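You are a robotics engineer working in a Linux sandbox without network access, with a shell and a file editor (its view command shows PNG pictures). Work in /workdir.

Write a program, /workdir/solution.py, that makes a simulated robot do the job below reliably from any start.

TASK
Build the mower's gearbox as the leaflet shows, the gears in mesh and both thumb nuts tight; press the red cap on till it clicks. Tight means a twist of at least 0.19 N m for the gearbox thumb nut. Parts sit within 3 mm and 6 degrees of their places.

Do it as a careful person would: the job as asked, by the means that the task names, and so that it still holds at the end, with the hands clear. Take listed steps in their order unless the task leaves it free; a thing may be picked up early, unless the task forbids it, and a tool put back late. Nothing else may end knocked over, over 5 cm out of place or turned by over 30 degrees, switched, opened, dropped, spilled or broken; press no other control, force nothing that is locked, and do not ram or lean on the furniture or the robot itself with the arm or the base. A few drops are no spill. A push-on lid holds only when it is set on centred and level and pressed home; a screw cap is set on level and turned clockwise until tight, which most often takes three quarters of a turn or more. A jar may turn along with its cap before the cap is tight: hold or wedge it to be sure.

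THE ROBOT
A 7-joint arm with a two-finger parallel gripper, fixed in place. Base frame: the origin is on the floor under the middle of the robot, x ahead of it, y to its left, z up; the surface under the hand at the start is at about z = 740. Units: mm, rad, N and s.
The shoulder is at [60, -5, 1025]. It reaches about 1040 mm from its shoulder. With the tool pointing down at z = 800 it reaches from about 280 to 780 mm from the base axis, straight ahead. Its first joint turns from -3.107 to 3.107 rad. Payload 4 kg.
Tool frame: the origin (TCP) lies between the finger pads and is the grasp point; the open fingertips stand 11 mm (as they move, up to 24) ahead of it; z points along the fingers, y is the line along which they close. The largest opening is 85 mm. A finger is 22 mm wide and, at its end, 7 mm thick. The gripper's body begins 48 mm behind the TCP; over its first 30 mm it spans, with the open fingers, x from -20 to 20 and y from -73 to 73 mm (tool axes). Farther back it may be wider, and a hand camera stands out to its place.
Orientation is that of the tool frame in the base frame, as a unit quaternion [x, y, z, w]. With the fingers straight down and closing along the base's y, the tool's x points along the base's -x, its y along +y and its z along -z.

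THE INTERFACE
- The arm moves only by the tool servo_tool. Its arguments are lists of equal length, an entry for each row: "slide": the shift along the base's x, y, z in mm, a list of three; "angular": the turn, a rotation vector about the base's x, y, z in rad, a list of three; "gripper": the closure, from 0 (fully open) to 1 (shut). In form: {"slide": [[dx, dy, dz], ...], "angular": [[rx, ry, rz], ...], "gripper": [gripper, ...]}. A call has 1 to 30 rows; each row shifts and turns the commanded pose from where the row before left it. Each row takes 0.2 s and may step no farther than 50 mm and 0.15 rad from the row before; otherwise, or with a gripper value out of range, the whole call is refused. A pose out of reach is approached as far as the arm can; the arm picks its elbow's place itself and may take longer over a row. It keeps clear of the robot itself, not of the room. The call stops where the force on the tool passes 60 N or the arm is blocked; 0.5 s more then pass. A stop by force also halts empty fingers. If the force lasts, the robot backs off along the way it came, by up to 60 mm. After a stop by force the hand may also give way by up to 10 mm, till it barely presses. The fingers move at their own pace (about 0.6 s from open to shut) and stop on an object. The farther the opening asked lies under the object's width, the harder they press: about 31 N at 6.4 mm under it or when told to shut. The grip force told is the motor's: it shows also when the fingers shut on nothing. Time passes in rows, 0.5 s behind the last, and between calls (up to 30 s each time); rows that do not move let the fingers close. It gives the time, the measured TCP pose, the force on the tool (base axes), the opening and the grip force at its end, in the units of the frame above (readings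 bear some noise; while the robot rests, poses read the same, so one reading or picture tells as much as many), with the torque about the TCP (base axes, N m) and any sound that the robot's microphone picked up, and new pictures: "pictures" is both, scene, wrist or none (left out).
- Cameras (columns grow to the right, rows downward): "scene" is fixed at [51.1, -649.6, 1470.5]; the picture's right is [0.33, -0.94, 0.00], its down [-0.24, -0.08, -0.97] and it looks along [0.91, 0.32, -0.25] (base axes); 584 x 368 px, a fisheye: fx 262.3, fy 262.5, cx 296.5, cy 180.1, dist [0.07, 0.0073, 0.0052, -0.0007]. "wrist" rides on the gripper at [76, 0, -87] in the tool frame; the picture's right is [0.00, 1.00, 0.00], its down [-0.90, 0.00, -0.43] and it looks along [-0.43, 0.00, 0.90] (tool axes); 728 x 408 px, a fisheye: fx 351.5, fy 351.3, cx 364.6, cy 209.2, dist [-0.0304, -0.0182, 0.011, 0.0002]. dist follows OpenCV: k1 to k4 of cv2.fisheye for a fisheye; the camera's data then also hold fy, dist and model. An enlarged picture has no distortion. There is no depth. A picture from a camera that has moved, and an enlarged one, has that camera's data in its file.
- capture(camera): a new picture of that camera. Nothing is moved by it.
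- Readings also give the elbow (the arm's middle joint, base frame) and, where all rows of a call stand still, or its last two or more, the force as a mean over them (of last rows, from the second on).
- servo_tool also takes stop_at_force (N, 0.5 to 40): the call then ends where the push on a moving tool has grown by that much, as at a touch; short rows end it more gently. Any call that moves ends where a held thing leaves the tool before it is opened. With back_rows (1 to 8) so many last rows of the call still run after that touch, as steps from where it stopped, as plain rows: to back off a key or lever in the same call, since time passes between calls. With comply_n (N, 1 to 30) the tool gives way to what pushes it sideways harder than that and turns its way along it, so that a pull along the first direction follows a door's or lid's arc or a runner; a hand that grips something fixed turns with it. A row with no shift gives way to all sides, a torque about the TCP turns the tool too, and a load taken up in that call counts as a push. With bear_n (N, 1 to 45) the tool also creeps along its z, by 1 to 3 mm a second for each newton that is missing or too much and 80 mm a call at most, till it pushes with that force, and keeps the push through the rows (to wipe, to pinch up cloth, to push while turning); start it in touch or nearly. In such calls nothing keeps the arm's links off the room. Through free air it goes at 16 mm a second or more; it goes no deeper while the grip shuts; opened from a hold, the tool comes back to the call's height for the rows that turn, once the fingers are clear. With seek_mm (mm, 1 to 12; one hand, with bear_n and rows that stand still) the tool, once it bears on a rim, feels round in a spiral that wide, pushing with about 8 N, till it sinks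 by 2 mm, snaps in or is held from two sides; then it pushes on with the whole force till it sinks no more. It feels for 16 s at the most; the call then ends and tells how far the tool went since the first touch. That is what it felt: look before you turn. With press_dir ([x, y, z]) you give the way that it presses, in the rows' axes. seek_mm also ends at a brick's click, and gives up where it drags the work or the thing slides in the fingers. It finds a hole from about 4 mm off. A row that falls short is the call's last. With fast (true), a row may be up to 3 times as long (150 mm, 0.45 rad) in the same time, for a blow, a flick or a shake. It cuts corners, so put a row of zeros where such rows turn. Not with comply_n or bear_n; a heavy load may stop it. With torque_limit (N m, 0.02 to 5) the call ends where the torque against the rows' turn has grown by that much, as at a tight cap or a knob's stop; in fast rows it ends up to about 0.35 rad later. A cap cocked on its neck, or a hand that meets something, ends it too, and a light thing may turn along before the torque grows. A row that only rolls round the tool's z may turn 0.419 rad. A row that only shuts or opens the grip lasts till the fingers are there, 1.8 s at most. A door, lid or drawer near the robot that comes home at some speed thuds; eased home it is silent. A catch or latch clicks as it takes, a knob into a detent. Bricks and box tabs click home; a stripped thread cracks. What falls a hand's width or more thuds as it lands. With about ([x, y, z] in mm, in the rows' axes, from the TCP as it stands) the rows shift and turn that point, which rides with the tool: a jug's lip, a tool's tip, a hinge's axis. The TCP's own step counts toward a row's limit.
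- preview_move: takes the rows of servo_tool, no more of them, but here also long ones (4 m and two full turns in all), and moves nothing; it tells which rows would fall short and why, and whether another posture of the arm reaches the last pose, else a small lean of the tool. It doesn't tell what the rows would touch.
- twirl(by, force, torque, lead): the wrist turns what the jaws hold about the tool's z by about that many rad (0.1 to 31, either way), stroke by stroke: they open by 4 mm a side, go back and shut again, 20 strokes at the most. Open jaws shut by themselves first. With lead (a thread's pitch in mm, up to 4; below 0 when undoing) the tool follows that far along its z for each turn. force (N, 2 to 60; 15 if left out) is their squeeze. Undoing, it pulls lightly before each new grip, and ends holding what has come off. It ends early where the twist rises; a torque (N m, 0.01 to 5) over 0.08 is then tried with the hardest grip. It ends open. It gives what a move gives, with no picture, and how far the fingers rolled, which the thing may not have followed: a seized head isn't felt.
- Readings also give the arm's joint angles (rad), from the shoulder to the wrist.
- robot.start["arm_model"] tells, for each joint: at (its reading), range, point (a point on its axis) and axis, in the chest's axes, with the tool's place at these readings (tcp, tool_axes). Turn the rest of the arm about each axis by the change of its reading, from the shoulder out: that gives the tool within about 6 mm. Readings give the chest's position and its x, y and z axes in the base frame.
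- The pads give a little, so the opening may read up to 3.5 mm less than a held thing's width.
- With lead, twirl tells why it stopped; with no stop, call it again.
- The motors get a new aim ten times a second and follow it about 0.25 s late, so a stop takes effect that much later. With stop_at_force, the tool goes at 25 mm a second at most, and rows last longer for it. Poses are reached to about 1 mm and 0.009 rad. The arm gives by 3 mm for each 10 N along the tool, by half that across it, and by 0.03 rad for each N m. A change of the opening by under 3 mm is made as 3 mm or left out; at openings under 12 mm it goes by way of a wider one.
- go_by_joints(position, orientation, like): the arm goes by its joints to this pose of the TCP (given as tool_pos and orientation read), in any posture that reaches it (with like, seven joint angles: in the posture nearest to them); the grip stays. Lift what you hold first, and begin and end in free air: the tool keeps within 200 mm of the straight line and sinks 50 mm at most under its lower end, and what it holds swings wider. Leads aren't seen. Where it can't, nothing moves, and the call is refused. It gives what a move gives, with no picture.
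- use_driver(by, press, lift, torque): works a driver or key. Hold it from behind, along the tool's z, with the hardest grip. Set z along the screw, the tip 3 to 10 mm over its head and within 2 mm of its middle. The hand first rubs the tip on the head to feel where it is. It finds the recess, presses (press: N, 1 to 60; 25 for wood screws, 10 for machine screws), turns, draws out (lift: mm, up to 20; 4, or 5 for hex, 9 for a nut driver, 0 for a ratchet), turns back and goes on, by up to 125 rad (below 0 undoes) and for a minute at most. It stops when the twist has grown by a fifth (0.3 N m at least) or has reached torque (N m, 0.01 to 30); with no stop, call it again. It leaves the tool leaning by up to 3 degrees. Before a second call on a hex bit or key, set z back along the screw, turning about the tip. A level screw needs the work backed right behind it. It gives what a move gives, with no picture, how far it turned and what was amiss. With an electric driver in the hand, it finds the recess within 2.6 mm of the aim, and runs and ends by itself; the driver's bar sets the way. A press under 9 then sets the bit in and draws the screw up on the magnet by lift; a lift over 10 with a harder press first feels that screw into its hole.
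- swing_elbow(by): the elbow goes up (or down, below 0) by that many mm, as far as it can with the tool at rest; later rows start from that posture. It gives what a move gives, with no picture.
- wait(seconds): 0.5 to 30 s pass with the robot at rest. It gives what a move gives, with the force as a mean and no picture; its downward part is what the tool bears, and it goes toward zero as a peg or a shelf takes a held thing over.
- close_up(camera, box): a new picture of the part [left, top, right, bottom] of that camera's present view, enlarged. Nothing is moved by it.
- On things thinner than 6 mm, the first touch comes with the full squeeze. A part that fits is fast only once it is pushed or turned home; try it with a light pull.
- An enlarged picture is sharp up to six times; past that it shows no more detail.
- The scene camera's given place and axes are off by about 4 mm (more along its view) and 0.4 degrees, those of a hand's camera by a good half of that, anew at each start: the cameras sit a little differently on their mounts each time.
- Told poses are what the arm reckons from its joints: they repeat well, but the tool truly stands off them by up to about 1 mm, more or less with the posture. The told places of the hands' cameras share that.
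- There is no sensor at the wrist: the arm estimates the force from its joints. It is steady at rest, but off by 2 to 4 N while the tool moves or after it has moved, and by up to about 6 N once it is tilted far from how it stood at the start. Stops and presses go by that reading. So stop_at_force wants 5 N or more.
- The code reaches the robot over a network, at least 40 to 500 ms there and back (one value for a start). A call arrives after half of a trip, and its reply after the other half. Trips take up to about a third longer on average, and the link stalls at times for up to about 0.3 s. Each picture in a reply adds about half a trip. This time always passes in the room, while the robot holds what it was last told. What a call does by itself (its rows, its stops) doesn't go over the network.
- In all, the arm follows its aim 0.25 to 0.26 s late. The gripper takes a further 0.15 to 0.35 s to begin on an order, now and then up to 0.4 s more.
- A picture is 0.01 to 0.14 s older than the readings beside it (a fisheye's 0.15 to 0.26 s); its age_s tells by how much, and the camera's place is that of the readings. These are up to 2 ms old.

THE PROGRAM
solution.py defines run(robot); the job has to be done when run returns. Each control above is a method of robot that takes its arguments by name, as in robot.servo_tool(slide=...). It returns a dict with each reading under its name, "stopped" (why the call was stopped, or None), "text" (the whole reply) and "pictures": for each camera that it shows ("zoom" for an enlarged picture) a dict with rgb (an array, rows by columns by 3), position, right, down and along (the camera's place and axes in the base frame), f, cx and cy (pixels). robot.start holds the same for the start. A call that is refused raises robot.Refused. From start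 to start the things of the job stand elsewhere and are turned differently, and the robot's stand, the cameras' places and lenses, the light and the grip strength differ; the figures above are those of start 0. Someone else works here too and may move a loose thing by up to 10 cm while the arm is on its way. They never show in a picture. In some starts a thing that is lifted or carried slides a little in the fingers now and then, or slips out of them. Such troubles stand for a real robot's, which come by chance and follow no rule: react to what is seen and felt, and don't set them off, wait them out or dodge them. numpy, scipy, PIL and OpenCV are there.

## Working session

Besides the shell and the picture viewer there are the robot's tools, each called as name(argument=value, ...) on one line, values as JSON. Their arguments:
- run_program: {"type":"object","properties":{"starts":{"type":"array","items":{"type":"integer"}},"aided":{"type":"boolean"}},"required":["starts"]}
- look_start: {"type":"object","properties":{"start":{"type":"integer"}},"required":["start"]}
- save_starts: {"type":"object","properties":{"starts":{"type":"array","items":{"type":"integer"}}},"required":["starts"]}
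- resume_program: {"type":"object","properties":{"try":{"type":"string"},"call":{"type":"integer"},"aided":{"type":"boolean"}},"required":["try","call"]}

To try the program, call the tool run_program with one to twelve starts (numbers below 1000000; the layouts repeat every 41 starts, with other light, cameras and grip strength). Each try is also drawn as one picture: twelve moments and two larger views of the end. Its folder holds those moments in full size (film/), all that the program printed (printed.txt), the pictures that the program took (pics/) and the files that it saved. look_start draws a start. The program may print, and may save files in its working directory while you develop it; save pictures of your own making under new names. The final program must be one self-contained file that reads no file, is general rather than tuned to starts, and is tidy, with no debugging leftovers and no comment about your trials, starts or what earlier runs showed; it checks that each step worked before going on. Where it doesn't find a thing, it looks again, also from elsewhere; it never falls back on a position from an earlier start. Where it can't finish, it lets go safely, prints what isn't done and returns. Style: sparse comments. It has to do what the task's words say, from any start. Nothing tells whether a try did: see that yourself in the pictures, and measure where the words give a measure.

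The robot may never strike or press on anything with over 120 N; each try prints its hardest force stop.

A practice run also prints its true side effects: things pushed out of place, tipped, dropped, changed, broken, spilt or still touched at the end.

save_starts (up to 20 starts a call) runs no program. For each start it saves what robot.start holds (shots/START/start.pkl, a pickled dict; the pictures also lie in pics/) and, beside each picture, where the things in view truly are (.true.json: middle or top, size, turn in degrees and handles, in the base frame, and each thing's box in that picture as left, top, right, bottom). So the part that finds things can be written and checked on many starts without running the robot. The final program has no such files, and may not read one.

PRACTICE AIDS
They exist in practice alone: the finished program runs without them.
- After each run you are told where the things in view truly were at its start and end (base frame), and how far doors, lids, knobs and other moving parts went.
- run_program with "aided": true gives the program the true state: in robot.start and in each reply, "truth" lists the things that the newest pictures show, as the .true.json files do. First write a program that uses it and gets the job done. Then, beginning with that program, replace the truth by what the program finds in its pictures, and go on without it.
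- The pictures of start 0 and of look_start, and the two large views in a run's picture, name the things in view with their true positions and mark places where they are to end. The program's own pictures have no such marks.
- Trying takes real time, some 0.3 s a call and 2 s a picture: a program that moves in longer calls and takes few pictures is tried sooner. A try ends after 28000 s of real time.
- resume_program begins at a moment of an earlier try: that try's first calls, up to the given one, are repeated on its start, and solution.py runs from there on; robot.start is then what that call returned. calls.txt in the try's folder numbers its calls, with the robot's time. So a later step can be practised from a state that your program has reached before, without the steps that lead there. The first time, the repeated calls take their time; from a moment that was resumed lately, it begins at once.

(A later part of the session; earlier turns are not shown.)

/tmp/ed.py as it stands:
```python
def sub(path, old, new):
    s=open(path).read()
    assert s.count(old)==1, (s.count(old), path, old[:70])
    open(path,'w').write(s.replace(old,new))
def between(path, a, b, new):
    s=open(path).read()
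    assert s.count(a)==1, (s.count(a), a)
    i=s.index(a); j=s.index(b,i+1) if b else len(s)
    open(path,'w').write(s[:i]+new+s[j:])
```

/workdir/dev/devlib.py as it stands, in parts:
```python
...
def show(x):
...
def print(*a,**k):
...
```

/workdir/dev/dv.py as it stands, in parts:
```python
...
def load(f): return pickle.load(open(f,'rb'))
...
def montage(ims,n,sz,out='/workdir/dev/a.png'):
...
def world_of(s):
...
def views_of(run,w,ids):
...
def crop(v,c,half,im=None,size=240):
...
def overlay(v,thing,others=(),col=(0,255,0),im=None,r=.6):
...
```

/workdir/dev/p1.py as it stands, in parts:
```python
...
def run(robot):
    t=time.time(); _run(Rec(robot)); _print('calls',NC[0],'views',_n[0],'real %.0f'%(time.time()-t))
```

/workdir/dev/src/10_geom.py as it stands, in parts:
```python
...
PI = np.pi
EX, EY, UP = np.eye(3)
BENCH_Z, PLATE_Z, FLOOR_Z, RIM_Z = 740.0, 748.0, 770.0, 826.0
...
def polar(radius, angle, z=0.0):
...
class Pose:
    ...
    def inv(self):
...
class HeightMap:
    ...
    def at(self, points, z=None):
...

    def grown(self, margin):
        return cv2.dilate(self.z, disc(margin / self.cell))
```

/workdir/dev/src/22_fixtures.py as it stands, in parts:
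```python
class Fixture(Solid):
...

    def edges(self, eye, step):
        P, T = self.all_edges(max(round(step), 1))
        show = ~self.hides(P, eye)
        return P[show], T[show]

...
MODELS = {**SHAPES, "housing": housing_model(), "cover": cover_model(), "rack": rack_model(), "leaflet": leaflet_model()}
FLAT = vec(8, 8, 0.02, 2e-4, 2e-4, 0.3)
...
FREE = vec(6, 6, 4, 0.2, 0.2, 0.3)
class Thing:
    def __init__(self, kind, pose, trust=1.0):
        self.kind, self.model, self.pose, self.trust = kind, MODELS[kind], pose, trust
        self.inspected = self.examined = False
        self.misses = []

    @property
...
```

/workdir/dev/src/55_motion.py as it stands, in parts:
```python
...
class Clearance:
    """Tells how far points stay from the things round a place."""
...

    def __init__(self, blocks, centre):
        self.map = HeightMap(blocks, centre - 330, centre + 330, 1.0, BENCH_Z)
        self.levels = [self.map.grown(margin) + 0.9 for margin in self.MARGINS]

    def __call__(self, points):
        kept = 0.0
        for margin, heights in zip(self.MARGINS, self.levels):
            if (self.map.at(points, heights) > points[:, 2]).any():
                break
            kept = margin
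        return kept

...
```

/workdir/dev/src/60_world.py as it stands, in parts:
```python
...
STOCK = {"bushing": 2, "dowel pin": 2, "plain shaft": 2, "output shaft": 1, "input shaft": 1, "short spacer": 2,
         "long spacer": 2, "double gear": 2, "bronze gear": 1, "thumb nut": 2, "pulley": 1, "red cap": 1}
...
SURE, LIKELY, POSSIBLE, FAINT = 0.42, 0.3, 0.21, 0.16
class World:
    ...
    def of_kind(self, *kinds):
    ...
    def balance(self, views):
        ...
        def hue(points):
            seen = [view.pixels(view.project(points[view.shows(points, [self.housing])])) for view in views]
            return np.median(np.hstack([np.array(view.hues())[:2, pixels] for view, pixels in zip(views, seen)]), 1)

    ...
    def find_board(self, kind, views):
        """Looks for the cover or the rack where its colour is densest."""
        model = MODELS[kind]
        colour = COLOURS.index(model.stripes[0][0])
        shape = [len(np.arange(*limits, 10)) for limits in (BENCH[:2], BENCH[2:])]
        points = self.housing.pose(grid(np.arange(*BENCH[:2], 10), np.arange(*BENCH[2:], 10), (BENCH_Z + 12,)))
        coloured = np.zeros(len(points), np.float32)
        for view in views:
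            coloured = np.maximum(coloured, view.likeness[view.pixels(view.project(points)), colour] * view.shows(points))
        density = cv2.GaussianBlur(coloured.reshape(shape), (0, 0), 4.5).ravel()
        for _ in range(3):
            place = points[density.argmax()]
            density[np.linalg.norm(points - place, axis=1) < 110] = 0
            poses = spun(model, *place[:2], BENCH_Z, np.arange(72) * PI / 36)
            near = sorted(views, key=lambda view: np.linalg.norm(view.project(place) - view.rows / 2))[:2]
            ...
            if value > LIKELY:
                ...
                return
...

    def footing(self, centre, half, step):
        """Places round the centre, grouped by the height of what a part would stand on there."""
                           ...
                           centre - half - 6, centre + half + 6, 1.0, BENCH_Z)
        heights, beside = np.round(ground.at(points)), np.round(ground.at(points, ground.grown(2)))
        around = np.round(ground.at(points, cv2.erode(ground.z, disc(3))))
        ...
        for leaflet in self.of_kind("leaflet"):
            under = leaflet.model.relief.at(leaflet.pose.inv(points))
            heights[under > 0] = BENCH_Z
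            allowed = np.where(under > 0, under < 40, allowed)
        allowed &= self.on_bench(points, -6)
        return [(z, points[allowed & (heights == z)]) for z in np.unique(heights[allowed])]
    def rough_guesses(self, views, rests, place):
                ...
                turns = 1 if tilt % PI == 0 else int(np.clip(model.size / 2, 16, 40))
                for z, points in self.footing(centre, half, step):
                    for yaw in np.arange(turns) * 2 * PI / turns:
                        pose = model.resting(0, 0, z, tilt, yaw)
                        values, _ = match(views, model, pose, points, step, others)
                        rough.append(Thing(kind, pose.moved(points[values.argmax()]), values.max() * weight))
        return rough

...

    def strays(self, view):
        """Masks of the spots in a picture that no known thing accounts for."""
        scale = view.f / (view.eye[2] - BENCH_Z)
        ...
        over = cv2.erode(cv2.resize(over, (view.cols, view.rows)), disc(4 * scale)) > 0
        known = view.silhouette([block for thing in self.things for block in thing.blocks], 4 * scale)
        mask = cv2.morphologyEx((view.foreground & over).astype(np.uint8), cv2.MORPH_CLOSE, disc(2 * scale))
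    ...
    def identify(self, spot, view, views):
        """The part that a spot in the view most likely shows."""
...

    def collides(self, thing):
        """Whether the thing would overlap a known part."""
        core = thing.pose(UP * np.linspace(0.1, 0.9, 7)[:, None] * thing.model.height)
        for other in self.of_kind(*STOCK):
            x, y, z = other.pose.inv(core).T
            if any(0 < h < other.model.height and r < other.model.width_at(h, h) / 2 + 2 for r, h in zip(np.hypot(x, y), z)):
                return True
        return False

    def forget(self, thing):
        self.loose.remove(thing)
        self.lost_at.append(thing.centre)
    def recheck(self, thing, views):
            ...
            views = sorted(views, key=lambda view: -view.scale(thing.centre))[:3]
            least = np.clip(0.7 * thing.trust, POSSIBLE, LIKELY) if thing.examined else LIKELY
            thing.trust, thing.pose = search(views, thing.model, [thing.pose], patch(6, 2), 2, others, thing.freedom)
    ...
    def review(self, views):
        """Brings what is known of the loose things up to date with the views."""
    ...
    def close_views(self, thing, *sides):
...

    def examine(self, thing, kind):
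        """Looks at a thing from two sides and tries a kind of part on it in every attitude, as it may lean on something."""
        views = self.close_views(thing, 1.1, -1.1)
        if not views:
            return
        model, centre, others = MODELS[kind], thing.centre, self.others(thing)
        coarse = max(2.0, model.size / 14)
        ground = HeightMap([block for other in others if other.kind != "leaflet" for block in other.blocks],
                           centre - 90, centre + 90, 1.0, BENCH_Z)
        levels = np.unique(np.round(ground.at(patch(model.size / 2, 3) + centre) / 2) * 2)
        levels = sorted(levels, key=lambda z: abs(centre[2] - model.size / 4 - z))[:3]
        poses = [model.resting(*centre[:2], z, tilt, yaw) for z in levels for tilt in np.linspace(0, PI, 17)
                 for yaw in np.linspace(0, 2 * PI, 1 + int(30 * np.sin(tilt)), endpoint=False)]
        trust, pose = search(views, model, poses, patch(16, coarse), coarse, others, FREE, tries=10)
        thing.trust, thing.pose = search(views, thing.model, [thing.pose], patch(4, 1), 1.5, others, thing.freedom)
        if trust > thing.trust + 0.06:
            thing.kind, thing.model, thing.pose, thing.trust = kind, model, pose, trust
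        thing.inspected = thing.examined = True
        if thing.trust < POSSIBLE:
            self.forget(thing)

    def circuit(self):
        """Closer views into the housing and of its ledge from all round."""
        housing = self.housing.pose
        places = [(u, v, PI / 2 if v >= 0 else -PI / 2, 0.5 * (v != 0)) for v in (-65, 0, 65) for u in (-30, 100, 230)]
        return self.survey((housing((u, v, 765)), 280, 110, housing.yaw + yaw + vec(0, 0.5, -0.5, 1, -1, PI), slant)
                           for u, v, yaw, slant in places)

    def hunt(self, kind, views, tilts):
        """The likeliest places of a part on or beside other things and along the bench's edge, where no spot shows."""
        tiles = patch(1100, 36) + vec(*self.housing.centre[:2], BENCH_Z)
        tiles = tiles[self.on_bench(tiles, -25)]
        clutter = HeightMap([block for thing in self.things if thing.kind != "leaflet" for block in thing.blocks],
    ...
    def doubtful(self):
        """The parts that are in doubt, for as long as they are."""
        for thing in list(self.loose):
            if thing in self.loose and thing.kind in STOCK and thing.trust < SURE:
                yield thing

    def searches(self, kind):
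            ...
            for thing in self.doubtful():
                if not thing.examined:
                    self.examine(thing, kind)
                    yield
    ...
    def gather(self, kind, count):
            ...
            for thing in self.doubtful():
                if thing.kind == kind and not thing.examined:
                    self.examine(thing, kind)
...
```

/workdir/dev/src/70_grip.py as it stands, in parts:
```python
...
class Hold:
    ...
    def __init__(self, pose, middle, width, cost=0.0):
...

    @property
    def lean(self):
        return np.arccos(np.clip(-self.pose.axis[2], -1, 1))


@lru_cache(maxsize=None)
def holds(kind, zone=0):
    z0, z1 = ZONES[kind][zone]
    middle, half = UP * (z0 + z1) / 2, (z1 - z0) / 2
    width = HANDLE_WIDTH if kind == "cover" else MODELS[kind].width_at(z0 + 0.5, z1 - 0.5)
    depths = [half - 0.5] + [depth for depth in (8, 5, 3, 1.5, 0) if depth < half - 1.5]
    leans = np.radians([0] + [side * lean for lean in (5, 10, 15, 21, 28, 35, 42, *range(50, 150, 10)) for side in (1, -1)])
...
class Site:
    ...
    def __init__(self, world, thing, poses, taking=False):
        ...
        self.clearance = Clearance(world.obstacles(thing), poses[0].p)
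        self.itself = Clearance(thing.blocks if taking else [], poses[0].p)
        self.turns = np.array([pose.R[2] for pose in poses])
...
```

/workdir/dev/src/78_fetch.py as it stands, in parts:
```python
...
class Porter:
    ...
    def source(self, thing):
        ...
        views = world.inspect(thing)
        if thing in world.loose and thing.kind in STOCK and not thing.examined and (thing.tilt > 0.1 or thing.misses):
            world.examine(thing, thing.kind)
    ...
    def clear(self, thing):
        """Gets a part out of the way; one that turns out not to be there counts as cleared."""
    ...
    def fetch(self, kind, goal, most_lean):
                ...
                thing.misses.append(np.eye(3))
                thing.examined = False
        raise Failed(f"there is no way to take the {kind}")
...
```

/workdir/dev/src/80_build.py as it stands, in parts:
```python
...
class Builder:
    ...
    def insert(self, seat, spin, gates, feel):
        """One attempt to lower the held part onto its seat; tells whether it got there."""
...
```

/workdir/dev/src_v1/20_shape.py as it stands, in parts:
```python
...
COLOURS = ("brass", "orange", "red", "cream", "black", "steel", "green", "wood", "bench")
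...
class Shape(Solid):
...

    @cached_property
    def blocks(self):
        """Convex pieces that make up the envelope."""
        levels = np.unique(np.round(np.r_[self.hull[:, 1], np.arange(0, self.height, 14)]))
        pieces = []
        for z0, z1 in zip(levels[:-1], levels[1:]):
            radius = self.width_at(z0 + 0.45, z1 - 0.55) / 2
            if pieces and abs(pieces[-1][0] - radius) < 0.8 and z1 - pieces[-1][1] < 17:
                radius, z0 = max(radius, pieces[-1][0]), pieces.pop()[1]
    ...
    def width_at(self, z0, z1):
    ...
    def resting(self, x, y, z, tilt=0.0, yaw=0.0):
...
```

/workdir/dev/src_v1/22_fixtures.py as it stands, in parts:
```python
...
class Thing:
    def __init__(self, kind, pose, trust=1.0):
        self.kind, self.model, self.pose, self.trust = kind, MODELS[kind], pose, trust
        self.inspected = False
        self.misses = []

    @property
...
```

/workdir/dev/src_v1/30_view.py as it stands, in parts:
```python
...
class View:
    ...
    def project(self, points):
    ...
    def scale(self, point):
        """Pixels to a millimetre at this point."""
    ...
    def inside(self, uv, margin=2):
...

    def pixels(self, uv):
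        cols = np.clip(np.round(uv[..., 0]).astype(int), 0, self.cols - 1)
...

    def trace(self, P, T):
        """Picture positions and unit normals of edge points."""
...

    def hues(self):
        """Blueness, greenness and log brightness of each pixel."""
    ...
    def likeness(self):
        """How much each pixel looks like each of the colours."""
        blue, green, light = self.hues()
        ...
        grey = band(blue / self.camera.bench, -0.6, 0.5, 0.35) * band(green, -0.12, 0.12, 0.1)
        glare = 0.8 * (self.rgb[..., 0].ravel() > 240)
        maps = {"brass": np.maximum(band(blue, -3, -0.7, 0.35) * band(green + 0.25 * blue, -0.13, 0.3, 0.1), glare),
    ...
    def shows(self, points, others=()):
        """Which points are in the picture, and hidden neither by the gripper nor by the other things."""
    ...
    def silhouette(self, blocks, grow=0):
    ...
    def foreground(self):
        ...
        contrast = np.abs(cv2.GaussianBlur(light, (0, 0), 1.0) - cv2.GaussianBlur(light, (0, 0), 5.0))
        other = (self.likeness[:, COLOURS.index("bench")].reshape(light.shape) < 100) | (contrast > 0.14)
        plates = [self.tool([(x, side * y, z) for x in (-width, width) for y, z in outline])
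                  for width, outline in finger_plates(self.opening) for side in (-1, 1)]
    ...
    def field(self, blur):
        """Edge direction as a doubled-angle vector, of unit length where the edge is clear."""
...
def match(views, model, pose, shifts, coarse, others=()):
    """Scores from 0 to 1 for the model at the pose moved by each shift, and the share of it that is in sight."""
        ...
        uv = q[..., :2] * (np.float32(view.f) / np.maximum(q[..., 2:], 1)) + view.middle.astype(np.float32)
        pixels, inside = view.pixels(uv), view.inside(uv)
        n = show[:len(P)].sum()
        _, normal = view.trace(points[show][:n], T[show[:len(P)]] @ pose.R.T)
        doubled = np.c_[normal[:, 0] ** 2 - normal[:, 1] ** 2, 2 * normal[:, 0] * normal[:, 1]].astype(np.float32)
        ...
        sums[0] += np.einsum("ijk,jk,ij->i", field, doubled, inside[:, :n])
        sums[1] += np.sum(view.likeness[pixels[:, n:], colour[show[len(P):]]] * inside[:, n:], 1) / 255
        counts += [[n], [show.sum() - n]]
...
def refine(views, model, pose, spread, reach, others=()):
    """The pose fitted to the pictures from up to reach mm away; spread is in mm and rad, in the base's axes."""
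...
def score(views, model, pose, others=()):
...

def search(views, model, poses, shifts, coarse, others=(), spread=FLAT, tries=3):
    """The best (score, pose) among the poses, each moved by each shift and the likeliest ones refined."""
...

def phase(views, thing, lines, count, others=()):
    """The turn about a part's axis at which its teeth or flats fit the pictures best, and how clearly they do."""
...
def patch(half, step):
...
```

run_program(starts=[0,3,5,6,7,8,9,10,11,12,13,14], aided=true)

```text
start 0: the program ran to its end; ended at 2088 s after 793 calls; force stops 0; side effects: none; picture: runs/021_start0/film.png
truly, at the start (base frame, mm): bronze bushing middle [242.0, 450.0, 751.0], turned 150.0 degrees; plain shaft middle [580.0, 169.0, 788.0], turned -46.0 degrees; plain shaft middle [610.0, 138.0, 788.0], turned -46.0 degrees; short spacer middle [314.0, 637.0, 744.0], turned -134.0 degrees; double gear middle [43.0, 578.0, 752.0], turned 53.0 degrees; long spacer middle [163.0, 389.0, 751.0], turned -148.0 degrees; long spacer middle [195.0, 422.0, 751.0], turned 145.0 degrees; double gear middle [155.0, 494.0, 752.0], turned -129.0 degrees; short spacer middle [320.0, 534.0, 744.0], turned 179.0 degrees; input shaft middle [860.0, 99.0, 794.0], turned -156.0 degrees; output shaft middle [521.0, 70.0, 780.0], turned -118.0 degrees; bronze gear middle [679.0, -108.0, 749.0], turned -143.0 degrees; gearbox cover middle [341.0, 219.0, 752.0], turned -43.0 degrees; belt pulley middle [545.0, -11.0, 749.0], turned 128.0 degrees; gearbox thumb nut middle [359.0, 585.0, 752.0], turned -160.0 degrees; gearbox thumb nut middle [53.0, 421.0, 752.0], turned 44.0 degrees
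truly, at the end (base frame, mm): plain shaft middle [424.0, 382.0, 794.0], turned -89.0 degrees; plain shaft middle [467.0, 340.0, 794.0], turned -91.0 degrees; dowel pin middle [563.0, 330.0, 829.0], turned -134.0 degrees; output shaft middle [509.0, 297.0, 796.0], turned -147.0 degrees; gearbox cover middle [452.0, 353.0, 838.0], turned -45.0 degrees; belt pulley middle [382.0, 424.0, 845.0], turned 38.0 degrees; gearbox thumb nut middle [348.0, 458.0, 847.0], turned 93.0 degrees; gearbox thumb nut middle [556.0, 250.0, 847.0], turned 115.0 degrees; red shaft cap middle [382.0, 424.0, 862.0], turned 137.0 degrees; gearbox leaflet middle [603.0, 591.0, 873.0], turned -43.0 degrees
Trouble: the cover slipped out of the fingers.
Trouble: the pulley slipped out of the fingers.
The gearbox is built.
calls 793 views 158 real 1659

start 3: the simulator could not run this start; take another

start 5: the program ran to its end; ended at 1927 s after 765 calls; force stops 0; side effects: none; picture: runs/021_start5/film.png
truly, at the start (base frame, mm): bronze bushing middle [323.0, 29.0, 751.0], turned -67.0 degrees; plain shaft middle [489.0, -403.0, 788.0], turned -95.0 degrees; dowel pin middle [565.0, -451.0, 754.0], turned 173.0 degrees; bronze bushing middle [742.0, 83.0, 751.0], turned 3.0 degrees; plain shaft middle [485.0, -446.0, 788.0], turned -95.0 degrees; dowel pin middle [516.0, -650.0, 754.0], turned -81.0 degrees; short spacer middle [505.0, 57.0, 744.0], turned -39.0 degrees; double gear middle [538.0, 246.0, 752.0], turned 60.0 degrees; long spacer middle [448.0, 40.0, 751.0], turned -67.0 degrees; long spacer middle [619.0, -177.0, 751.0], turned -24.0 degrees; double gear middle [393.0, 255.0, 752.0], turned 88.0 degrees; short spacer middle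 [645.0, 151.0, 744.0], turned 12.0 degrees; input shaft middle [674.0, -499.0, 794.0], turned 157.0 degrees; output shaft middle [454.0, -314.0, 788.0], turned -86.0 degrees; bronze gear middle [327.0, -501.0, 749.0], turned 117.0 degrees; gearbox cover middle [356.0, -183.0, 752.0], turned -90.0 degrees
truly, at the end (base frame, mm): plain shaft middle [520.0, -130.0, 794.0], turned 146.0 degrees; plain shaft middle [520.0, -190.0, 794.0], turned 174.0 degrees; dowel pin middle [581.0, -265.0, 829.0], turned -111.0 degrees; output shaft middle [520.0, -251.0, 796.0], turned 20.0 degrees; gearbox cover middle [520.0, -170.0, 838.0], turned -90.0 degrees; belt pulley middle [520.0, -70.0, 845.0], turned -9.0 degrees; gearbox thumb nut middle [520.0, -317.0, 847.0], turned 64.0 degrees; gearbox thumb nut middle [520.0, -23.0, 847.0], turned -123.0 degrees; red shaft cap middle [520.0, -70.0, 862.0], turned 7.0 degrees; gearbox leaflet middle [781.0, -220.0, 873.0], turned -90.0 degrees
Trouble: the bushing is no longer where it was.
The gearbox is built.
calls 765 views 152 real 1639

start 6: the program did not end by itself; ended at 113 s after 63 calls; force stops 0; side effects: none; picture: runs/021_start6/film.png
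truly, at the start (base frame, mm): bronze bushing middle [331.0, 138.0, 751.0], turned 170.0 degrees; plain shaft middle [508.0, -293.0, 788.0], turned -92.0 degrees; dowel pin middle [459.0, -98.0, 762.0], turned -31.0 degrees; bronze bushing middle [383.0, 181.0, 751.0], turned 16.0 degrees; plain shaft middle [507.0, -336.0, 788.0], turned -92.0 degrees; dowel pin middle [398.0, -294.0, 754.0], turned -128.0 degrees; double gear middle [484.0, 200.0, 752.0], turned 91.0 degrees; long spacer middle [273.0, 143.0, 751.0], turned -2.0 degrees; long spacer middle [628.0, 324.0, 751.0], turned 150.0 degrees; double gear middle [345.0, 341.0, 752.0], turned 21.0 degrees; short spacer middle [319.0, 240.0, 744.0], turned 29.0 degrees; input shaft middle [390.0, -424.0, 794.0], turned -104.0 degrees; output shaft middle [568.0, -334.0, 780.0], turned 158.0 degrees; bronze gear middle [321.0, -323.0, 749.0], turned -90.0 degrees; gearbox cover middle [363.0, -96.0, 752.0], turned -89.0 degrees; belt pulley middle [642.0, -377.0, 749.0], turned -103.0 degrees
truly, at the end (base frame, mm): bronze bushing middle [331.0, 138.0, 751.0], turned 170.0 degrees; plain shaft middle [508.0, -293.0, 788.0], turned -92.0 degrees; bronze bushing middle [383.0, 181.0, 751.0], turned 16.0 degrees; plain shaft middle [507.0, -336.0, 788.0], turned -92.0 degrees; dowel pin middle [398.0, -294.0, 754.0], turned -128.0 degrees; short spacer middle [605.0, -129.0, 744.0], turned 73.0 degrees; double gear middle [484.0, 200.0, 752.0], turned 91.0 degrees; long spacer middle [273.0, 143.0, 751.0], turned -2.0 degrees; long spacer middle [628.0, 324.0, 751.0], turned 150.0 degrees; double gear middle [345.0, 341.0, 752.0], turned 21.0 degrees; short spacer middle [319.0, 240.0, 744.0], turned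 29.0 degrees; input shaft middle [390.0, -424.0, 794.0], turned -104.0 degrees; output shaft middle [568.0, -334.0, 780.0], turned 158.0 degrees; bronze gear middle [321.0, -323.0, 749.0], turned -90.0 degrees; gearbox cover middle [363.0, -96.0, 752.0], turned -89.0 degrees; belt pulley middle [642.0, -377.0, 749.0], turned -103.0 degrees

start 7: the simulator could not run this start; take another

start 8: the simulator could not run this start; take another

start 9: the simulator could not run this start; take another

start 10: the program ran to its end; ended at 2736 s after 981 calls; force stops 0; side effects: none; picture: runs/021_start10/film.png
truly, at the start (base frame, mm): bronze bushing middle [651.0, 76.0, 751.0], turned 1.0 degrees; plain shaft middle [499.0, -373.0, 788.0], turned -96.0 degrees; bronze bushing middle [621.0, 202.0, 751.0], turned 51.0 degrees; plain shaft middle [494.0, -416.0, 788.0], turned -96.0 degrees; dowel pin middle [312.0, -461.0, 754.0], turned 61.0 degrees; short spacer middle [353.0, 80.0, 744.0], turned 90.0 degrees; double gear middle [469.0, 298.0, 752.0], turned -17.0 degrees; long spacer middle [594.0, 70.0, 751.0], turned 79.0 degrees; double gear middle [343.0, 296.0, 752.0], turned 178.0 degrees; input shaft middle [460.0, -656.0, 755.0], turned 163.0 degrees; output shaft middle [569.0, -352.0, 780.0], turned -68.0 degrees; bronze gear middle [323.0, -389.0, 749.0], turned 90.0 degrees; gearbox cover middle [349.0, -126.0, 752.0], turned -93.0 degrees; belt pulley middle [643.0, -339.0, 749.0], turned -119.0 degrees; gearbox thumb nut middle [434.0, 131.0, 752.0], turned 94.0 degrees; gearbox thumb nut middle [307.0, 121.0, 752.0], turned 77.0 degrees
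truly, at the end (base frame, mm): plain shaft middle [520.0, -80.0, 794.0], turned 146.0 degrees; plain shaft middle [520.0, -140.0, 794.0], turned 174.0 degrees; dowel pin middle [581.0, -215.0, 829.0], turned -29.0 degrees; output shaft middle [520.0, -200.0, 796.0], turned -68.0 degrees; gearbox cover middle [520.0, -120.0, 838.0], turned -90.0 degrees; belt pulley middle [520.0, -20.0, 845.0], turned 0.0 degrees; gearbox thumb nut middle [520.0, 27.0, 847.0], turned -123.0 degrees; gearbox thumb nut middle [520.0, -267.0, 847.0], turned -99.0 degrees; red shaft cap middle [521.0, -20.0, 862.0], turned -104.0 degrees; gearbox leaflet middle [812.0, -122.0, 873.0], turned -94.0 degrees
Trouble: there is no way to take the input shaft.
Trouble: the short spacer slipped out of the fingers.
The gearbox is built.
calls 981 views 200 real 2042

start 11: the simulator could not run this start; take another

start 12: the program ran to its end; ended at 2125 s after 761 calls; force stops 0; side effects: none; picture: runs/021_start12/film.png
truly, at the start (base frame, mm): bronze bushing middle [528.0, -327.0, 751.0], turned -80.0 degrees; plain shaft middle [173.0, -506.0, 788.0], turned -113.0 degrees; dowel pin middle [203.0, -148.0, 754.0], turned -83.0 degrees; bronze bushing middle [349.0, -514.0, 751.0], turned 117.0 degrees; plain shaft middle [156.0, -545.0, 788.0], turned -113.0 degrees; dowel pin middle [276.0, -356.0, 762.0], turned 62.0 degrees; short spacer middle [630.0, -42.0, 744.0], turned -27.0 degrees; double gear middle [717.0, -176.0, 752.0], turned 36.0 degrees; long spacer middle [439.0, -416.0, 751.0], turned -137.0 degrees; long spacer middle [581.0, -55.0, 751.0], turned -100.0 degrees; double gear middle [493.0, -7.0, 752.0], turned 44.0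 degrees; short spacer middle [536.0, -178.0, 744.0], turned 53.0 degrees; input shaft middle [307.0, -690.0, 794.0], turned -23.0 degrees; output shaft middle [68.0, -434.0, 780.0], turned -26.0 degrees; bronze gear middle [-81.0, -712.0, 749.0], turned 166.0 degrees; gearbox cover middle [233.0, -262.0, 752.0], turned -135.0 degrees
truly, at the end (base frame, mm): plain shaft middle [382.0, -354.0, 794.0], turned 98.0 degrees; plain shaft middle [339.0, -396.0, 794.0], turned 111.0 degrees; dowel pin middle [330.0, -492.0, 829.0], turned 137.0 degrees; output shaft middle [297.0, -438.0, 796.0], turned -146.0 degrees; gearbox cover middle [353.0, -382.0, 838.0], turned -135.0 degrees; belt pulley middle [424.0, -311.0, 845.0], turned -145.0 degrees; gearbox thumb nut middle [250.0, -486.0, 847.0], turned 22.0 degrees; gearbox thumb nut middle [458.0, -278.0, 847.0], turned -167.0 degrees; red shaft cap middle [424.0, -311.0, 862.0], turned 45.0 degrees; gearbox leaflet middle [612.0, -521.0, 873.0], turned -134.0 degrees
Trouble: the dowel pin is no longer where it was.
Trouble: the short spacer is no longer where it was.
The gearbox is built.
calls 761 views 150 real 1640

start 13: the simulator could not run this start; take another

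start 14: the program ran to its end; ended at 2322 s after 937 calls; force stops 0; side effects: none; picture: runs/021_start14/film.png
truly, at the start (base frame, mm): bronze bushing middle [528.0, -609.0, 751.0], turned 75.0 degrees; plain shaft middle [257.0, -650.0, 788.0], turned -136.0 degrees; dowel pin middle [33.0, -673.0, 754.0], turned -52.0 degrees; bronze bushing middle [477.0, -222.0, 751.0], turned 159.0 degrees; plain shaft middle [226.0, -680.0, 788.0], turned -136.0 degrees; dowel pin middle [5.0, -579.0, 754.0], turned 151.0 degrees; short spacer middle [563.0, -306.0, 744.0], turned -39.0 degrees; double gear middle [752.0, -177.0, 752.0], turned 124.0 degrees; long spacer middle [487.0, -144.0, 751.0], turned 153.0 degrees; long spacer middle [638.0, -475.0, 751.0], turned 65.0 degrees; double gear middle [802.0, -349.0, 752.0], turned 155.0 degrees; short spacer middle [715.0, -54.0, 744.0], turned 145.0 degrees; input shaft middle [32.0, -654.0, 755.0], turned -126.0 degrees; output shaft middle [344.0, -742.0, 780.0], turned 132.0 degrees; bronze gear middle [159.0, -531.0, 749.0], turned -40.0 degrees; gearbox cover middle [334.0, -359.0, 752.0], turned -134.0 degrees
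truly, at the end (base frame, mm): plain shaft middle [488.0, -460.0, 794.0], turned 178.0 degrees; dowel pin middle [436.0, -598.0, 829.0], turned 8.0 degrees; plain shaft middle [446.0, -502.0, 794.0], turned 166.0 degrees; output shaft middle [403.0, -545.0, 796.0], turned 147.0 degrees; gearbox cover middle [460.0, -488.0, 838.0], turned -135.0 degrees; belt pulley middle [531.0, -417.0, 845.0], turned 87.0 degrees; gearbox thumb nut middle [356.0, -592.0, 847.0], turned -156.0 degrees; gearbox thumb nut middle [564.0, -384.0, 847.0], turned 17.0 degrees; red shaft cap middle [531.0, -417.0, 862.0], turned 119.0 degrees
Trouble: the bushing is no longer where it was.
The gearbox is built.
calls 937 views 189 real 1851
```

```bash
cd /workdir; ls -d runs/021*; cat runs/021_start6/printed.txt | tail; tail -5 runs/021_start6/log.txt | cut -c1-200; for s in 3 7 8; do ls runs/021_start$s 2>/dev/null | wc -l; tail -2 runs/021_start$s/log.txt 2>/dev/null| cut -c1-200; done; free -m; cat /sys/fs/cgroup/memory.max /sys/fs/cgroup/memory.peak /sys/fs/cgroup/memory.events 2>/dev/null; df -h /workdir | tail -1; du -sh runs
```

```text
runs/021_start0
runs/021_start10
runs/021_start11
runs/021_start12
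runs/021_start13
runs/021_start14
runs/021_start3
runs/021_start5
runs/021_start6
runs/021_start7
runs/021_start8
runs/021_start9
  #59 t106 swing_elbow {'by': 150} -> [  22.3  -57.8 1012.4] F [1.0, 1.4, -0.3] T [-0.04, 0.06, -0.07] w 85.1 0.1 out of reach, approached as far as the arm can: row 1
  #60 t109 12 rows [  57.8 -125.9 -107.1] [ 21.4   7.  -36.5] g0.00  -> [148.6   0.9 904.9] F [1.3, 2.1, -0.5] T [-0.24, 0.18, 0.03] w 85.1 0.0 joints allow a turn about the tool's z of: [2.618, -5.23
  #61 t110 swing_elbow {'by': 150} -> [148.8   0.5 904.8] F [0.5, 2.6, -0.1] T [-0.29, 0.08, 0.06] w 85.1 0.1 out of reach, approached as far as the arm can: row 1
  #62 t112 4 rows [-0.5  0.6  0.5] [ 0.4  0.2 -0.3] g0.00  -> [148.2  -0.3 905.8] F [1.5, 1.9, -0.3] T [-0.09, 0.2, 0.01] w 85.1 0.2 mean force: [1.48, 1.88, -0.35] | joints allow a turn about the too
  #63 look v016 [180.   0. 800.]
40
  #66 t102 4 rows [-0.2  0.3 -0.4] [ 0.1  0.1 -0.4] g0.00  -> [147.7  -0.3 904.5] F [-0.1, -0.8, 1.2] T [0.27, 0.05, 0.05] w 85.2 0.1 mean force: [-0.16, -0.71, 1.05] | joints allow a turn about the t
  #67 look v017 [180.   0. 800.]
40
  #66 t106 4 rows [-0.2  0.3 -0.7] [-0.3 -0.  -0.3] g0.00  -> [148.3   0.3 904.9] F [0.5, 0.5, -1.2] T [-0.09, 0.15, -0.07] w 85.2 0.0 mean force: [0.52, 0.7, -0.83] | joints allow a turn about the to
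  #67 look v017 [180.  -0. 800.]
38
  #66 t102 4 rows [0.2 1.1 0. ] [-0.1 -0.3  0.1] g0.00  -> [148.    0.3 905. ] F [-0.5, -0.3, -0.2] T [0.03, -0.2, 0.0] w 85.2 0.1 mean force: [-0.55, -0.33, -0.24] | joints allow a turn about the too
  #67 look v016 [180.   0. 800.]
               total        used        free      shared  buff/cache   available
Mem:            3984         377        3008          13         831        3607
Swap:              0           0           0
/dev/vda        252G  4.5G   77G   6% /
3.1G	runs
```

```bash
cd /workdir/dev && cat > t3.py <<'EOF'
from dv import *
run='/workdir/runs/021_start10'
s=load(run+'/state_00.pkl'); w=world_of(s)
H=w.housing.pose
for t in w.loose:
    if t.trust<.5 or H.inv(t.centre)[0]>520: print(t.kind,H.inv(t.centre),np.degrees(t.tilt).round(),round(t.trust,2))
V=views_of(run,w,range(2,12)); c=H((636.5,-59.4,755))
ims=[]
for v in V:
    if v.inside(v.project(c),10):
        im=None
        for t in w.loose:
            if np.linalg.norm(t.centre-c)<90: im=overlay(v,t,im=im)
        ims+=[crop(v,c,90,None,330),crop(v,c,90,im,330)]
montage(ims,4,330)
EOF
python t3.py; grep -n "^< inspect" ../runs/021_start10/log.txt | head -8 | cut -c1-200
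```

```text
plain shaft [353.08 -21.56 788.  ] 0.0 0.46
plain shaft [644.25 -60.84 745.98] 90.0 0.6
red cap [ 520.61 -176.72  746.25] 0.0 0.71
short spacer [593.1  -57.3  750.96] 90.0 0.45
input shaft [170.28  -9.33 764.41] 100.0 0.43
80:< inspect [v017] <plain shaft [396.  -25.7 788. ] tilt 0 trust 0.63> true [396.5 -25.6 788. ] tilt 0 z [748.0, 828.0] yaw -6 10s
85:< inspect [v018] <plain shaft [652.5 -61.2 746. ] tilt 90 trust 0.58> true [396.5 -25.6 788. ] tilt 0 z [748.0, 828.0] yaw -6 5s
117:< inspect [v024] <short spacer [593.1 -57.3 751. ] tilt 90 trust 0.45> true [ -99.4 -167.1  744. ] tilt 0 z [740.0, 749.0] yaw 180 11s
183:< inspect [v033] <bushing [-95.2 131.1 751. ] tilt 0 trust 0.77> true [-95.6 130.9 751. ] tilt 0 z [740.0, 762.0] yaw 91 5s
235:< inspect [v038] <bushing [-222.   100.6  751. ] tilt 0 trust 0.73> true [-221.6  100.8  751. ] tilt 0 z [740.0, 762.0] yaw 141 4s
286:< inspect [v043] <dowel pin [219.3  60.9 762.4] tilt 1 trust 0.52> true [219.4  61.2 762. ] tilt 0 z [748.0, 776.0] yaw -21 4s
339:< inspect [v048] <dowel pin [ 441.2 -208.   754. ] tilt 0 trust 0.70> true [ 441.7 -207.5  754. ] tilt 0 z [740.0, 768.0] yaw 151 5s
391:< inspect [v053] <plain shaft [353.3 -21.2 788. ] tilt 0 trust 0.58> true [353.5 -20.6 788. ] tilt 0 z [748.0, 828.0] yaw -6 5s
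```

View /workdir/dev/a.png

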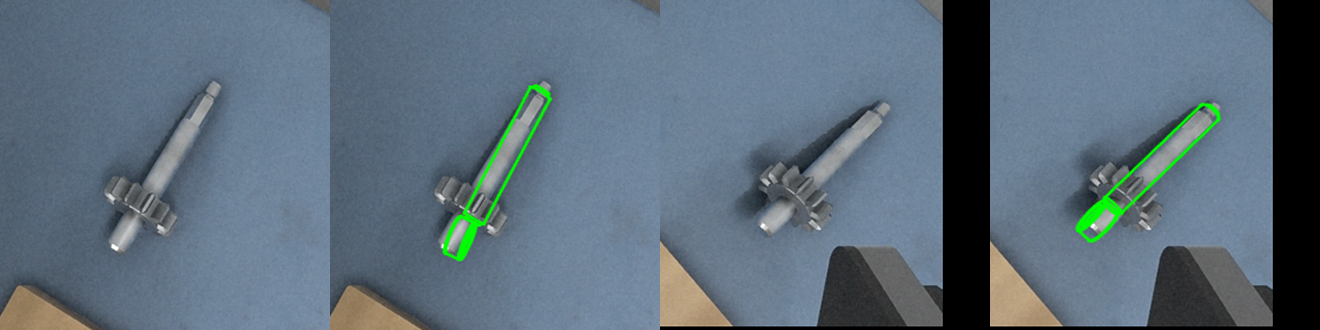

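```bash
cd /workdir && python - <<'EOF'
import sys; sys.path.insert(0,'/workdir/dev')
from ed import *
p='dev/src/30_view.py'
between(p,'    def pixels(self, uv):','    def trace(','''    def pixels(self, uv, stride=1):
        """Indices into the picture, or into one of so many times coarser pixels."""
        cols, rows = self.cols // stride, self.rows // stride
        u, v = np.moveaxis(((uv + 0.5) / stride).astype(np.int32), -1, 0)
        return np.clip(v, 0, rows - 1) * cols + np.clip(u, 0, cols - 1)

''')
between(p,'    def hues(self):','    @cached_property\n    def likeness','''    @property
    def halved(self):
        smooth = cv2.GaussianBlur(self.rgb.astype(np.float32), (0, 0), 0.8)
        return cv2.resize(smooth, (self.cols // 2, self.rows // 2), interpolation=cv2.INTER_AREA).reshape(-1, 3)

    def hues(self):
        """Blueness, greenness and log brightness of each pixel of the halved picture."""
        r, g, b = np.log(self.halved + 6).T
        return b - r - self.camera.cast[0], g - (r + b) / 2 - self.camera.cast[1], (r + g + b) / 3

''')
sub(p,'"""How much each pixel looks like each of the colours."""','"""How much each pixel of the halved picture looks like each of the colours."""')
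sub(p,"(self.rgb[..., 0].ravel() > 240)","(self.halved[:, 0] > 238)")
sub(p,'''        other = (self.likeness[:, COLOURS.index("bench")].reshape(light.shape) < 100) | (contrast > 0.14)
''','''        bench = cv2.resize(self.likeness[:, COLOURS.index("bench")].reshape(self.rows // 2, -1), light.shape[::-1])
        other = (bench < 100) | (contrast > 0.14)
''')
sub(p,'''        pixels, inside = view.pixels(uv), view.inside(uv)
        n = show[:len(P)].sum()
''','''        inside, n = view.inside(uv), show[:len(P)].sum()
''')
sub(p,"view.field(pixels[:, :n],","view.field(view.pixels(uv[:, :n]),")
sub(p,"view.likeness[pixels[:, n:],","view.likeness[view.pixels(uv[:, n:], 2),")
between(p,'def search(views','def phase(','''def search(views, model, poses, shifts, coarse, others=(), spread=FLAT, tries=3, ground=None):
    """The best (score, pose) among the poses, each moved by each shift and the likeliest ones refined."""
    rough = []
    for pose in poses:
        free = shifts[ground.clears(pose(model.kernel), shifts)] if ground else shifts
        if len(free):
            values, _ = match(views, model, pose, free, coarse, others)
            rough.append((values.max(), pose.moved(free[values.argmax()])))
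    rough.sort(key=lambda r: -r[0])
    fine = [refine(views, model, pose, spread, 1.5 * coarse, others) for value, pose in rough[:tries] if value > 0.08]
    return max([(score(views, model, pose, others)[0], pose) for pose in fine], key=lambda r: r[0], default=(0.0, poses[0]))


''')
sub('dev/src/10_geom.py','''    def grown(self, margin):''','''    def clears(self, points, shifts):
        """Which shifts leave all the points above the heights."""
        moved = points + shifts[:, None]
        return (moved[..., 2] > self.at(moved)).all(1)

    def grown(self, margin):''')
sub('dev/src/20_shape.py','''    def edges(self, eye, step):
        """Points and''','''    @cached_property
    def kernel(self):
        """Points a little way inside the envelope."""
        return np.vstack([polar(self.width_at(z, z) / 2 - 2.5, np.arange(6) * PI / 3, z)
                          for z in np.linspace(2.5, self.height - 2.5, int(self.height / 10) + 2)])

    def edges(self, eye, step):
        """Points and''')
sub('dev/src/22_fixtures.py',"        self.inspected = self.examined = False\n        self.misses = []\n","        self.inspected = False\n        self.examined_as, self.misses = set(), []\n")
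p='dev/src/60_world.py'
sub(p,"view.pixels(view.project(points[view.shows(points, [self.housing])]))","view.pixels(view.project(points[view.shows(points, [self.housing])]), 2)")
sub(p,"view.likeness[view.pixels(view.project(points)), colour]","view.likeness[view.pixels(view.project(points), 2), colour]")
between(p,'    def footing(','        heights, beside','''    def ground(self, centre, half):
        """The heights of what a part may rest on."""
        blocks = [block for thing in self.fixed + self.of_kind("cover", "rack") if thing.kind != "leaflet" for block in thing.blocks]
        return HeightMap(blocks, centre - half, centre + half, 1.0, BENCH_Z)

    def footing(self, ground, centre, half, step):
        """Places round the centre, grouped by the height of what a part would stand on there."""
        points = patch(half, step) + centre * (1, 1, 0)
''')
sub(p,'''            under = leaflet.model.relief.at(leaflet.pose.inv(points))
            heights[under > 0] = BENCH_Z
            allowed = np.where(under > 0, under < 40, allowed)
''','''            allowed &= leaflet.model.relief.at(leaflet.pose.inv(points)) < 40
''')
sub(p,'''                for z, points in self.footing(centre, half, step):
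                    for yaw in np.arange(turns) * 2 * PI / turns:
                        pose = model.resting(0, 0, z, tilt, yaw)
                        values, _ = match(views, model, pose, points, step, others)
                        rough.append(Thing(kind, pose.moved(points[values.argmax()]), values.max() * weight))
''','''                ground = self.ground(centre, half + model.size / 2 + 4)
                for z, points in self.footing(ground, centre, half, step):
                    for yaw in np.arange(turns) * 2 * PI / turns:
                        pose = model.resting(0, 0, z, tilt, yaw)
                        free = points[ground.clears(pose(model.kernel), points)] if ground.z.max() > z else points
                        if len(free):
                            values, _ = match(views, model, pose, free, step, others)
                            rough.append(Thing(kind, pose.moved(free[values.argmax()]), values.max() * weight))
''')
sub(p,'''    def strays(self, view):
        """Masks of the spots in a picture that no known thing accounts for."""''','''    def strays(self, view, without=None):
        """Masks of the spots in a picture that no known thing accounts for."""''')
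sub(p,"known = view.silhouette([block for thing in self.things for block in thing.blocks], 4 * scale)","known = view.silhouette([block for thing in self.others(without) for block in thing.blocks], 4 * scale)")
between(p,'    def collides(self, thing):','    def forget(','''    def collides(self, thing):
        """The known parts that the thing would overlap."""
        core = thing.pose(UP * np.linspace(0.1, 0.9, 7)[:, None] * thing.model.height)

        def holds(other):
            x, y, z = other.pose.inv(core).T
            return any(0 < h < other.model.height and r < other.model.width_at(h, h) / 2 + 2 for r, h in zip(np.hypot(x, y), z))

        return [other for other in self.of_kind(*STOCK) if other is not thing and holds(other)]

''')
sub(p,"if thing.examined else LIKELY","if thing.examined_as else LIKELY")
between(p,'    def examine(self','    def circuit(','''    def examine(self, thing, kind):
        """Looks at a thing from two sides and tries a kind of part on it in every attitude, as it may lean on something."""
        views = self.close_views(thing, 1.1, -1.1)
        if not views:
            return
        model, centre = MODELS[kind], thing.centre
        others = [other for other in self.others(thing) if other in self.fixed or other.tilt < 0.1 or other.examined_as]
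        ground, coarse = self.ground(centre, 100), max(2.0, model.size / 14)
        levels = np.unique(np.round(ground.at(patch(model.size / 2, 3) + centre)))
        levels = sorted(levels, key=lambda z: abs(centre[2] - model.size / 4 - z))[:3]
        poses = [model.resting(*centre[:2], z, tilt, yaw) for z in levels for tilt in np.linspace(0, PI, 17)
                 for yaw in np.linspace(0, 2 * PI, 1 + int(30 * np.sin(tilt)), endpoint=False)]
        shifts = patch(16 + abs(model.size - thing.model.size) / 2, coarse)
        rival = Thing(kind, None)
        rival.trust, rival.pose = search(views, model, poses, shifts, coarse, others, FREE, 10, ground)
        thing.trust, thing.pose = search(views, thing.model, [thing.pose], patch(4, 1), 1.5, others, thing.freedom)
        covered = np.ones(2)
        for view in views:
            masks = [view.silhouette(guess.blocks, 3 * view.scale(centre)) for guess in (thing, rival)]
            for spot in self.strays(view, thing):
                covered += [(mask & spot).sum() + 0.05 * mask.sum() for mask in masks]
        if (rival.trust - 0.06) * covered[1] ** 0.7 > thing.trust * covered[0] ** 0.7 and rival.trust > 0.7 * thing.trust:
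            thing.kind, thing.model, thing.pose, thing.trust = kind, model, rival.pose, rival.trust
        thing.inspected = True
        thing.examined_as.add(kind)
        if thing.trust < POSSIBLE:
            self.forget(thing)
        elif thing.trust > SURE:
            self.loose = [other for other in self.loose if other.kind not in STOCK or other.trust > thing.trust
                          or thing not in self.collides(other)]

''')
sub(p,'''            for spot in self.strays(view, thing):
                covered += [(mask & spot).sum() + 0.05 * mask.sum() for mask in masks]
''','''            spots = np.any([np.zeros_like(masks[0])] + self.strays(view, thing), 0)
            covered += [(mask & spots).sum() + 200 * view.scale(centre) ** 2 for mask in masks]
''')
sub(p,"        covered = np.ones(2)\n","        covered = np.zeros(2)\n")
sub(p,'''        """The parts that are in doubt, for as long as they are."""
        for thing in list(self.loose):
            if thing in self.loose and thing.kind in STOCK and thing.trust < SURE:
''','''        """The parts that are faint or do not stand, for as long as they are known."""
        for thing in sorted(self.loose, key=lambda thing: -thing.model.size):
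            if thing in self.loose and thing.kind in STOCK and (thing.trust < SURE or thing.tilt > 0.1):
''')
sub(p,"                if not thing.examined:\n","                if kind not in thing.examined_as:\n")
sub(p,"thing.kind == kind and not thing.examined:","thing.kind == kind and kind not in thing.examined_as:")
sub('dev/src/75_hand.py',"thing.examined = False","thing.examined_as.clear()")
p='dev/src/78_fetch.py'
sub(p,"thing.examined = False","thing.examined_as.clear()")
sub(p,"not thing.examined and","not thing.examined_as and")
p='dev/src/55_motion.py'
sub(p,'''    def __init__(self, blocks, centre):
        self.map = HeightMap(blocks, centre - 330, centre + 330, 1.0, BENCH_Z)
        self.levels = [self.map.grown(margin) + 0.9 for margin in self.MARGINS]
''','''    def __init__(self, blocks, centre, half=330):
        self.map = HeightMap(blocks, centre - half, centre + half, 1.0, BENCH_Z)
        self.levels = [np.round(10 * self.map.grown(margin) + 9).astype(np.int16) for margin in self.MARGINS]
''')
sub(p,"> points[:, 2]).any():\n                break","> 10 * points[:, 2]).any():\n                break")
sub('dev/src/70_grip.py',"Clearance(thing.blocks if taking else [], poses[0].p)","Clearance(thing.blocks if taking else [], thing.centre, thing.model.size / 2 + 15)")
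sub('dev/p1.py',"'real %.0f'%(time.time()-t))","'real %.0f'%(time.time()-t),'MB',__import__('resource').getrusage(0).ru_maxrss//1024)")
EOF
cd dev; python t2.py; ls ../runs | head -20 | tr '\n' ' '; cat s5.py | head -40
```

```text
import (84, 84)
(728, 728, 3) (110, 110)
balance (124, 111)
leaflet (185, 185) 1.9185693264007568
review (263, 263) 15.763367891311646 20
[3, 5, 6, 4, 4, 4, 5, 5, 5, 3, 5, 3, 0, 2, 1] CacheInfo(hits=3220, misses=239, maxsize=4096, currsize=239)
002_start1 004_start1 005_start1 006_start24 007_start24 008_start24 009_start24 010_start0 010_start14 010_start21 011_start13 011_start6 012_start0 012_start12 012_start14 012_start21 012_start3 012_start7 013_start12 013_start14 exec(open('/workdir/dev/dv.py').read())
import re
ims=[]; mid=[]
for run in ('runs/015_start24','runs/016_start24'):
    L=open(run+'/log.txt').read().split('===== ')[1:]
    for sec in L:
        m=re.search(r'look v(\d+)[^\n]*\n> sight',sec)
        if not m: continue
        i=int(m.group(1)); d=load(run+'/v%03d.pkl'%i); w=world_of(d['state']); vh,vg,v=views_of(run,w,[i-2,i-1,i])
        kind,p,R=d['held']; g=Gripper(w); g.middles=mid; g.grip=Pose(p,R).moved(g.middle); g.held=Thing(kind,None); t=time.time()
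        print('%-14s'%kind,*g.sight(v),'%.2f %.1fs'%(mid[-1],time.time()-t))
```

```bash
cd /workdir/dev && cat > t4.py <<'EOF'
from dv import *
import re,os
for run in sys.argv[1:]:
    run='/workdir/runs/'+run
    if not os.path.exists(run+'/state_00.pkl'): continue
    s=load(run+'/state_00.pkl'); w=world_of(s); ref=w.loose; w.loose=[]; H=w.housing.pose
    k=int(re.search(r'< overview \[v(\d+)',open(run+'/log.txt').read()).group(1))
    V=views_of(run,w,range(k,k+10)); t=time.time()
    w.review(V)
    miss=[r for r in ref if not any(t.kind==r.kind and np.linalg.norm(t.centre-r.centre)<6 for t in w.loose)]
    extra=[r for r in w.loose if not any(t.kind==r.kind and np.linalg.norm(t.centre-r.centre)<6 for t in ref)]
    f=lambda L:[(t.kind,H.inv(t.centre).round().tolist(),round(np.degrees(t.tilt)),round(float(t.trust),2)) for t in L]
    print(run[-10:],'miss',f(miss),'extra',f(extra),'low',[(t.kind,round(float(t.trust),2)) for t in w.loose if t.trust<.42 and t not in extra],'%.0fs'%(time.time()-t),flush=True)
EOF
(python t4.py 020_start1 020_start2 020_start4 021_start0 > /tmp/o1 &  python t4.py 021_start5 021_start10 021_start12 021_start14 > /tmp/o2; wait); cat /tmp/o1 /tmp/o2
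```

```text
020_start1 miss [] extra [] low [('plain shaft', 0.39), ('dowel pin', 0.36)] 17s
020_start2 miss [] extra [] low [('plain shaft', 0.32), ('plain shaft', 0.34)] 15s
020_start4 miss [] extra [] low [('plain shaft', 0.35), ('plain shaft', 0.41)] 15s
021_start0 miss [] extra [('plain shaft', [312.0, 336.0, 746.0], 90, 0.2)] low [('plain shaft', 0.4)] 21s
021_start5 miss [('output shaft', [244.0, -66.0, 788.0], 0, 0.52)] extra [] low [] 14s
21_start10 miss [('dowel pin', [219.0, 61.0, 762.0], 1, 0.62), ('short spacer', [593.0, -57.0, 751.0], 90, 0.45), ('input shaft', [170.0, -9.0, 764.0], 100, 0.43)] extra [('thumb nut', [596.0, -49.0, 756.0], 0, 0.2)] low [('plain shaft', 0.36)] 34s
21_start12 miss [('dowel pin', [136.0, -74.0, 762.0], 0, 0.72), ('dowel pin', [41.0, -273.0, 754.0], 0, 0.69)] extra [] low [('plain shaft', 0.37)] 13s
21_start14 miss [('plain shaft', [525.0, -176.0, 746.0], 90, 0.36)] extra [] low [('plain shaft', 0.41), ('input shaft', 0.32)] 22s
```

```bash
cd /workdir/dev && cat > t5.py <<'EOF'
from dv import *
run='/workdir/runs/021_start10'
s=load(run+'/state_00.pkl'); w=world_of(s); H=w.housing.pose
w.loose=[t for t in w.loose if H.inv(t.centre)[0]<560 and t.kind!='input shaft']
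V=views_of(run,w,range(2,12)); c=H((636.5,-59.4,755))
m=MODELS['input shaft']; ims=[]
vs=[v for v in V if v.inside(v.project(c),10)]
val,pose=search(vs,m,[m.resting(c[0],c[1],740,np.radians(103),y) for y in np.arange(72)*PI/36],patch(4,1),2)
print(val,[score([v],m,pose) for v in vs])
for v in vs:
    ims.append(crop(v,c,75,overlay(v,Thing('input shaft',pose)),330))
    for spot in w.strays(v):
        if spot[tuple(v.project(c).astype(int)[::-1])]:
            ims.append(crop(v,c,75,(v.rgb*spot[...,None]).astype(np.uint8),330))
            op=w.polish
            def pol(views,rough,most=3):
                print('  rough',[(t.kind,round(np.degrees(t.tilt)),round(float(t.trust),2)) for t in sorted(rough,key=lambda t:-t.trust)[:6]])
                r=op(views,rough,most); print('  fine',[(t.kind,round(float(t.trust),2),round(v.silhouette(t.blocks,3*v.scale(c))[spot].mean(),2)) for t in r]); return r
            w.polish=pol; t=w.identify(spot,v,V); w.polish=op; print(t.kind,t.trust)
montage(ims,4,330)
EOF
python t5.py
```

```text
0.46751898953504445 [(np.float64(0.4608135203130884), np.float64(1.0)), (np.float64(0.4301388942898234), np.float64(1.0))]
  rough [('input shaft', 103, 0.31), ('input shaft', 103, 0.23), ('input shaft', 103, 0.12), ('thumb nut', 79, 0.11), ('dowel pin', 0, 0.11), ('input shaft', 103, 0.11)]
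  fine [('input shaft', 0.31, np.float64(0.99)), ('input shaft', 0.29, np.float64(0.99))]
  rough [('plain shaft', 90, 0.38), ('plain shaft', 90, 0.38), ('plain shaft', 90, 0.33), ('plain shaft', 90, 0.33), ('plain shaft', 90, 0.26), ('plain shaft', 90, 0.26)]
  fine [('plain shaft', 0.54, np.float64(0.66)), ('plain shaft', 0.54, np.float64(0.66)), ('plain shaft', 0.47, np.float64(0.63))]
plain shaft 0.35996616862686026
  rough [('input shaft', 103, 0.26), ('input shaft', 103, 0.25), ('thumb nut', 79, 0.13), ('input shaft', 103, 0.13), ('input shaft', 103, 0.11), ('input shaft', 103, 0.11)]
  fine [('input shaft', 0.31, np.float64(0.96)), ('input shaft', 0.29, np.float64(0.96))]
  rough [('plain shaft', 90, 0.44), ('plain shaft', 90, 0.44), ('plain shaft', 90, 0.36), ('plain shaft', 90, 0.36), ('plain shaft', 90, 0.28), ('plain shaft', 90, 0.27)]
  fine [('plain shaft', 0.52, np.float64(0.64)), ('plain shaft', 0.52, np.float64(0.64)), ('plain shaft', 0.41, np.float64(0.67))]
plain shaft 0.34214008077037633
```

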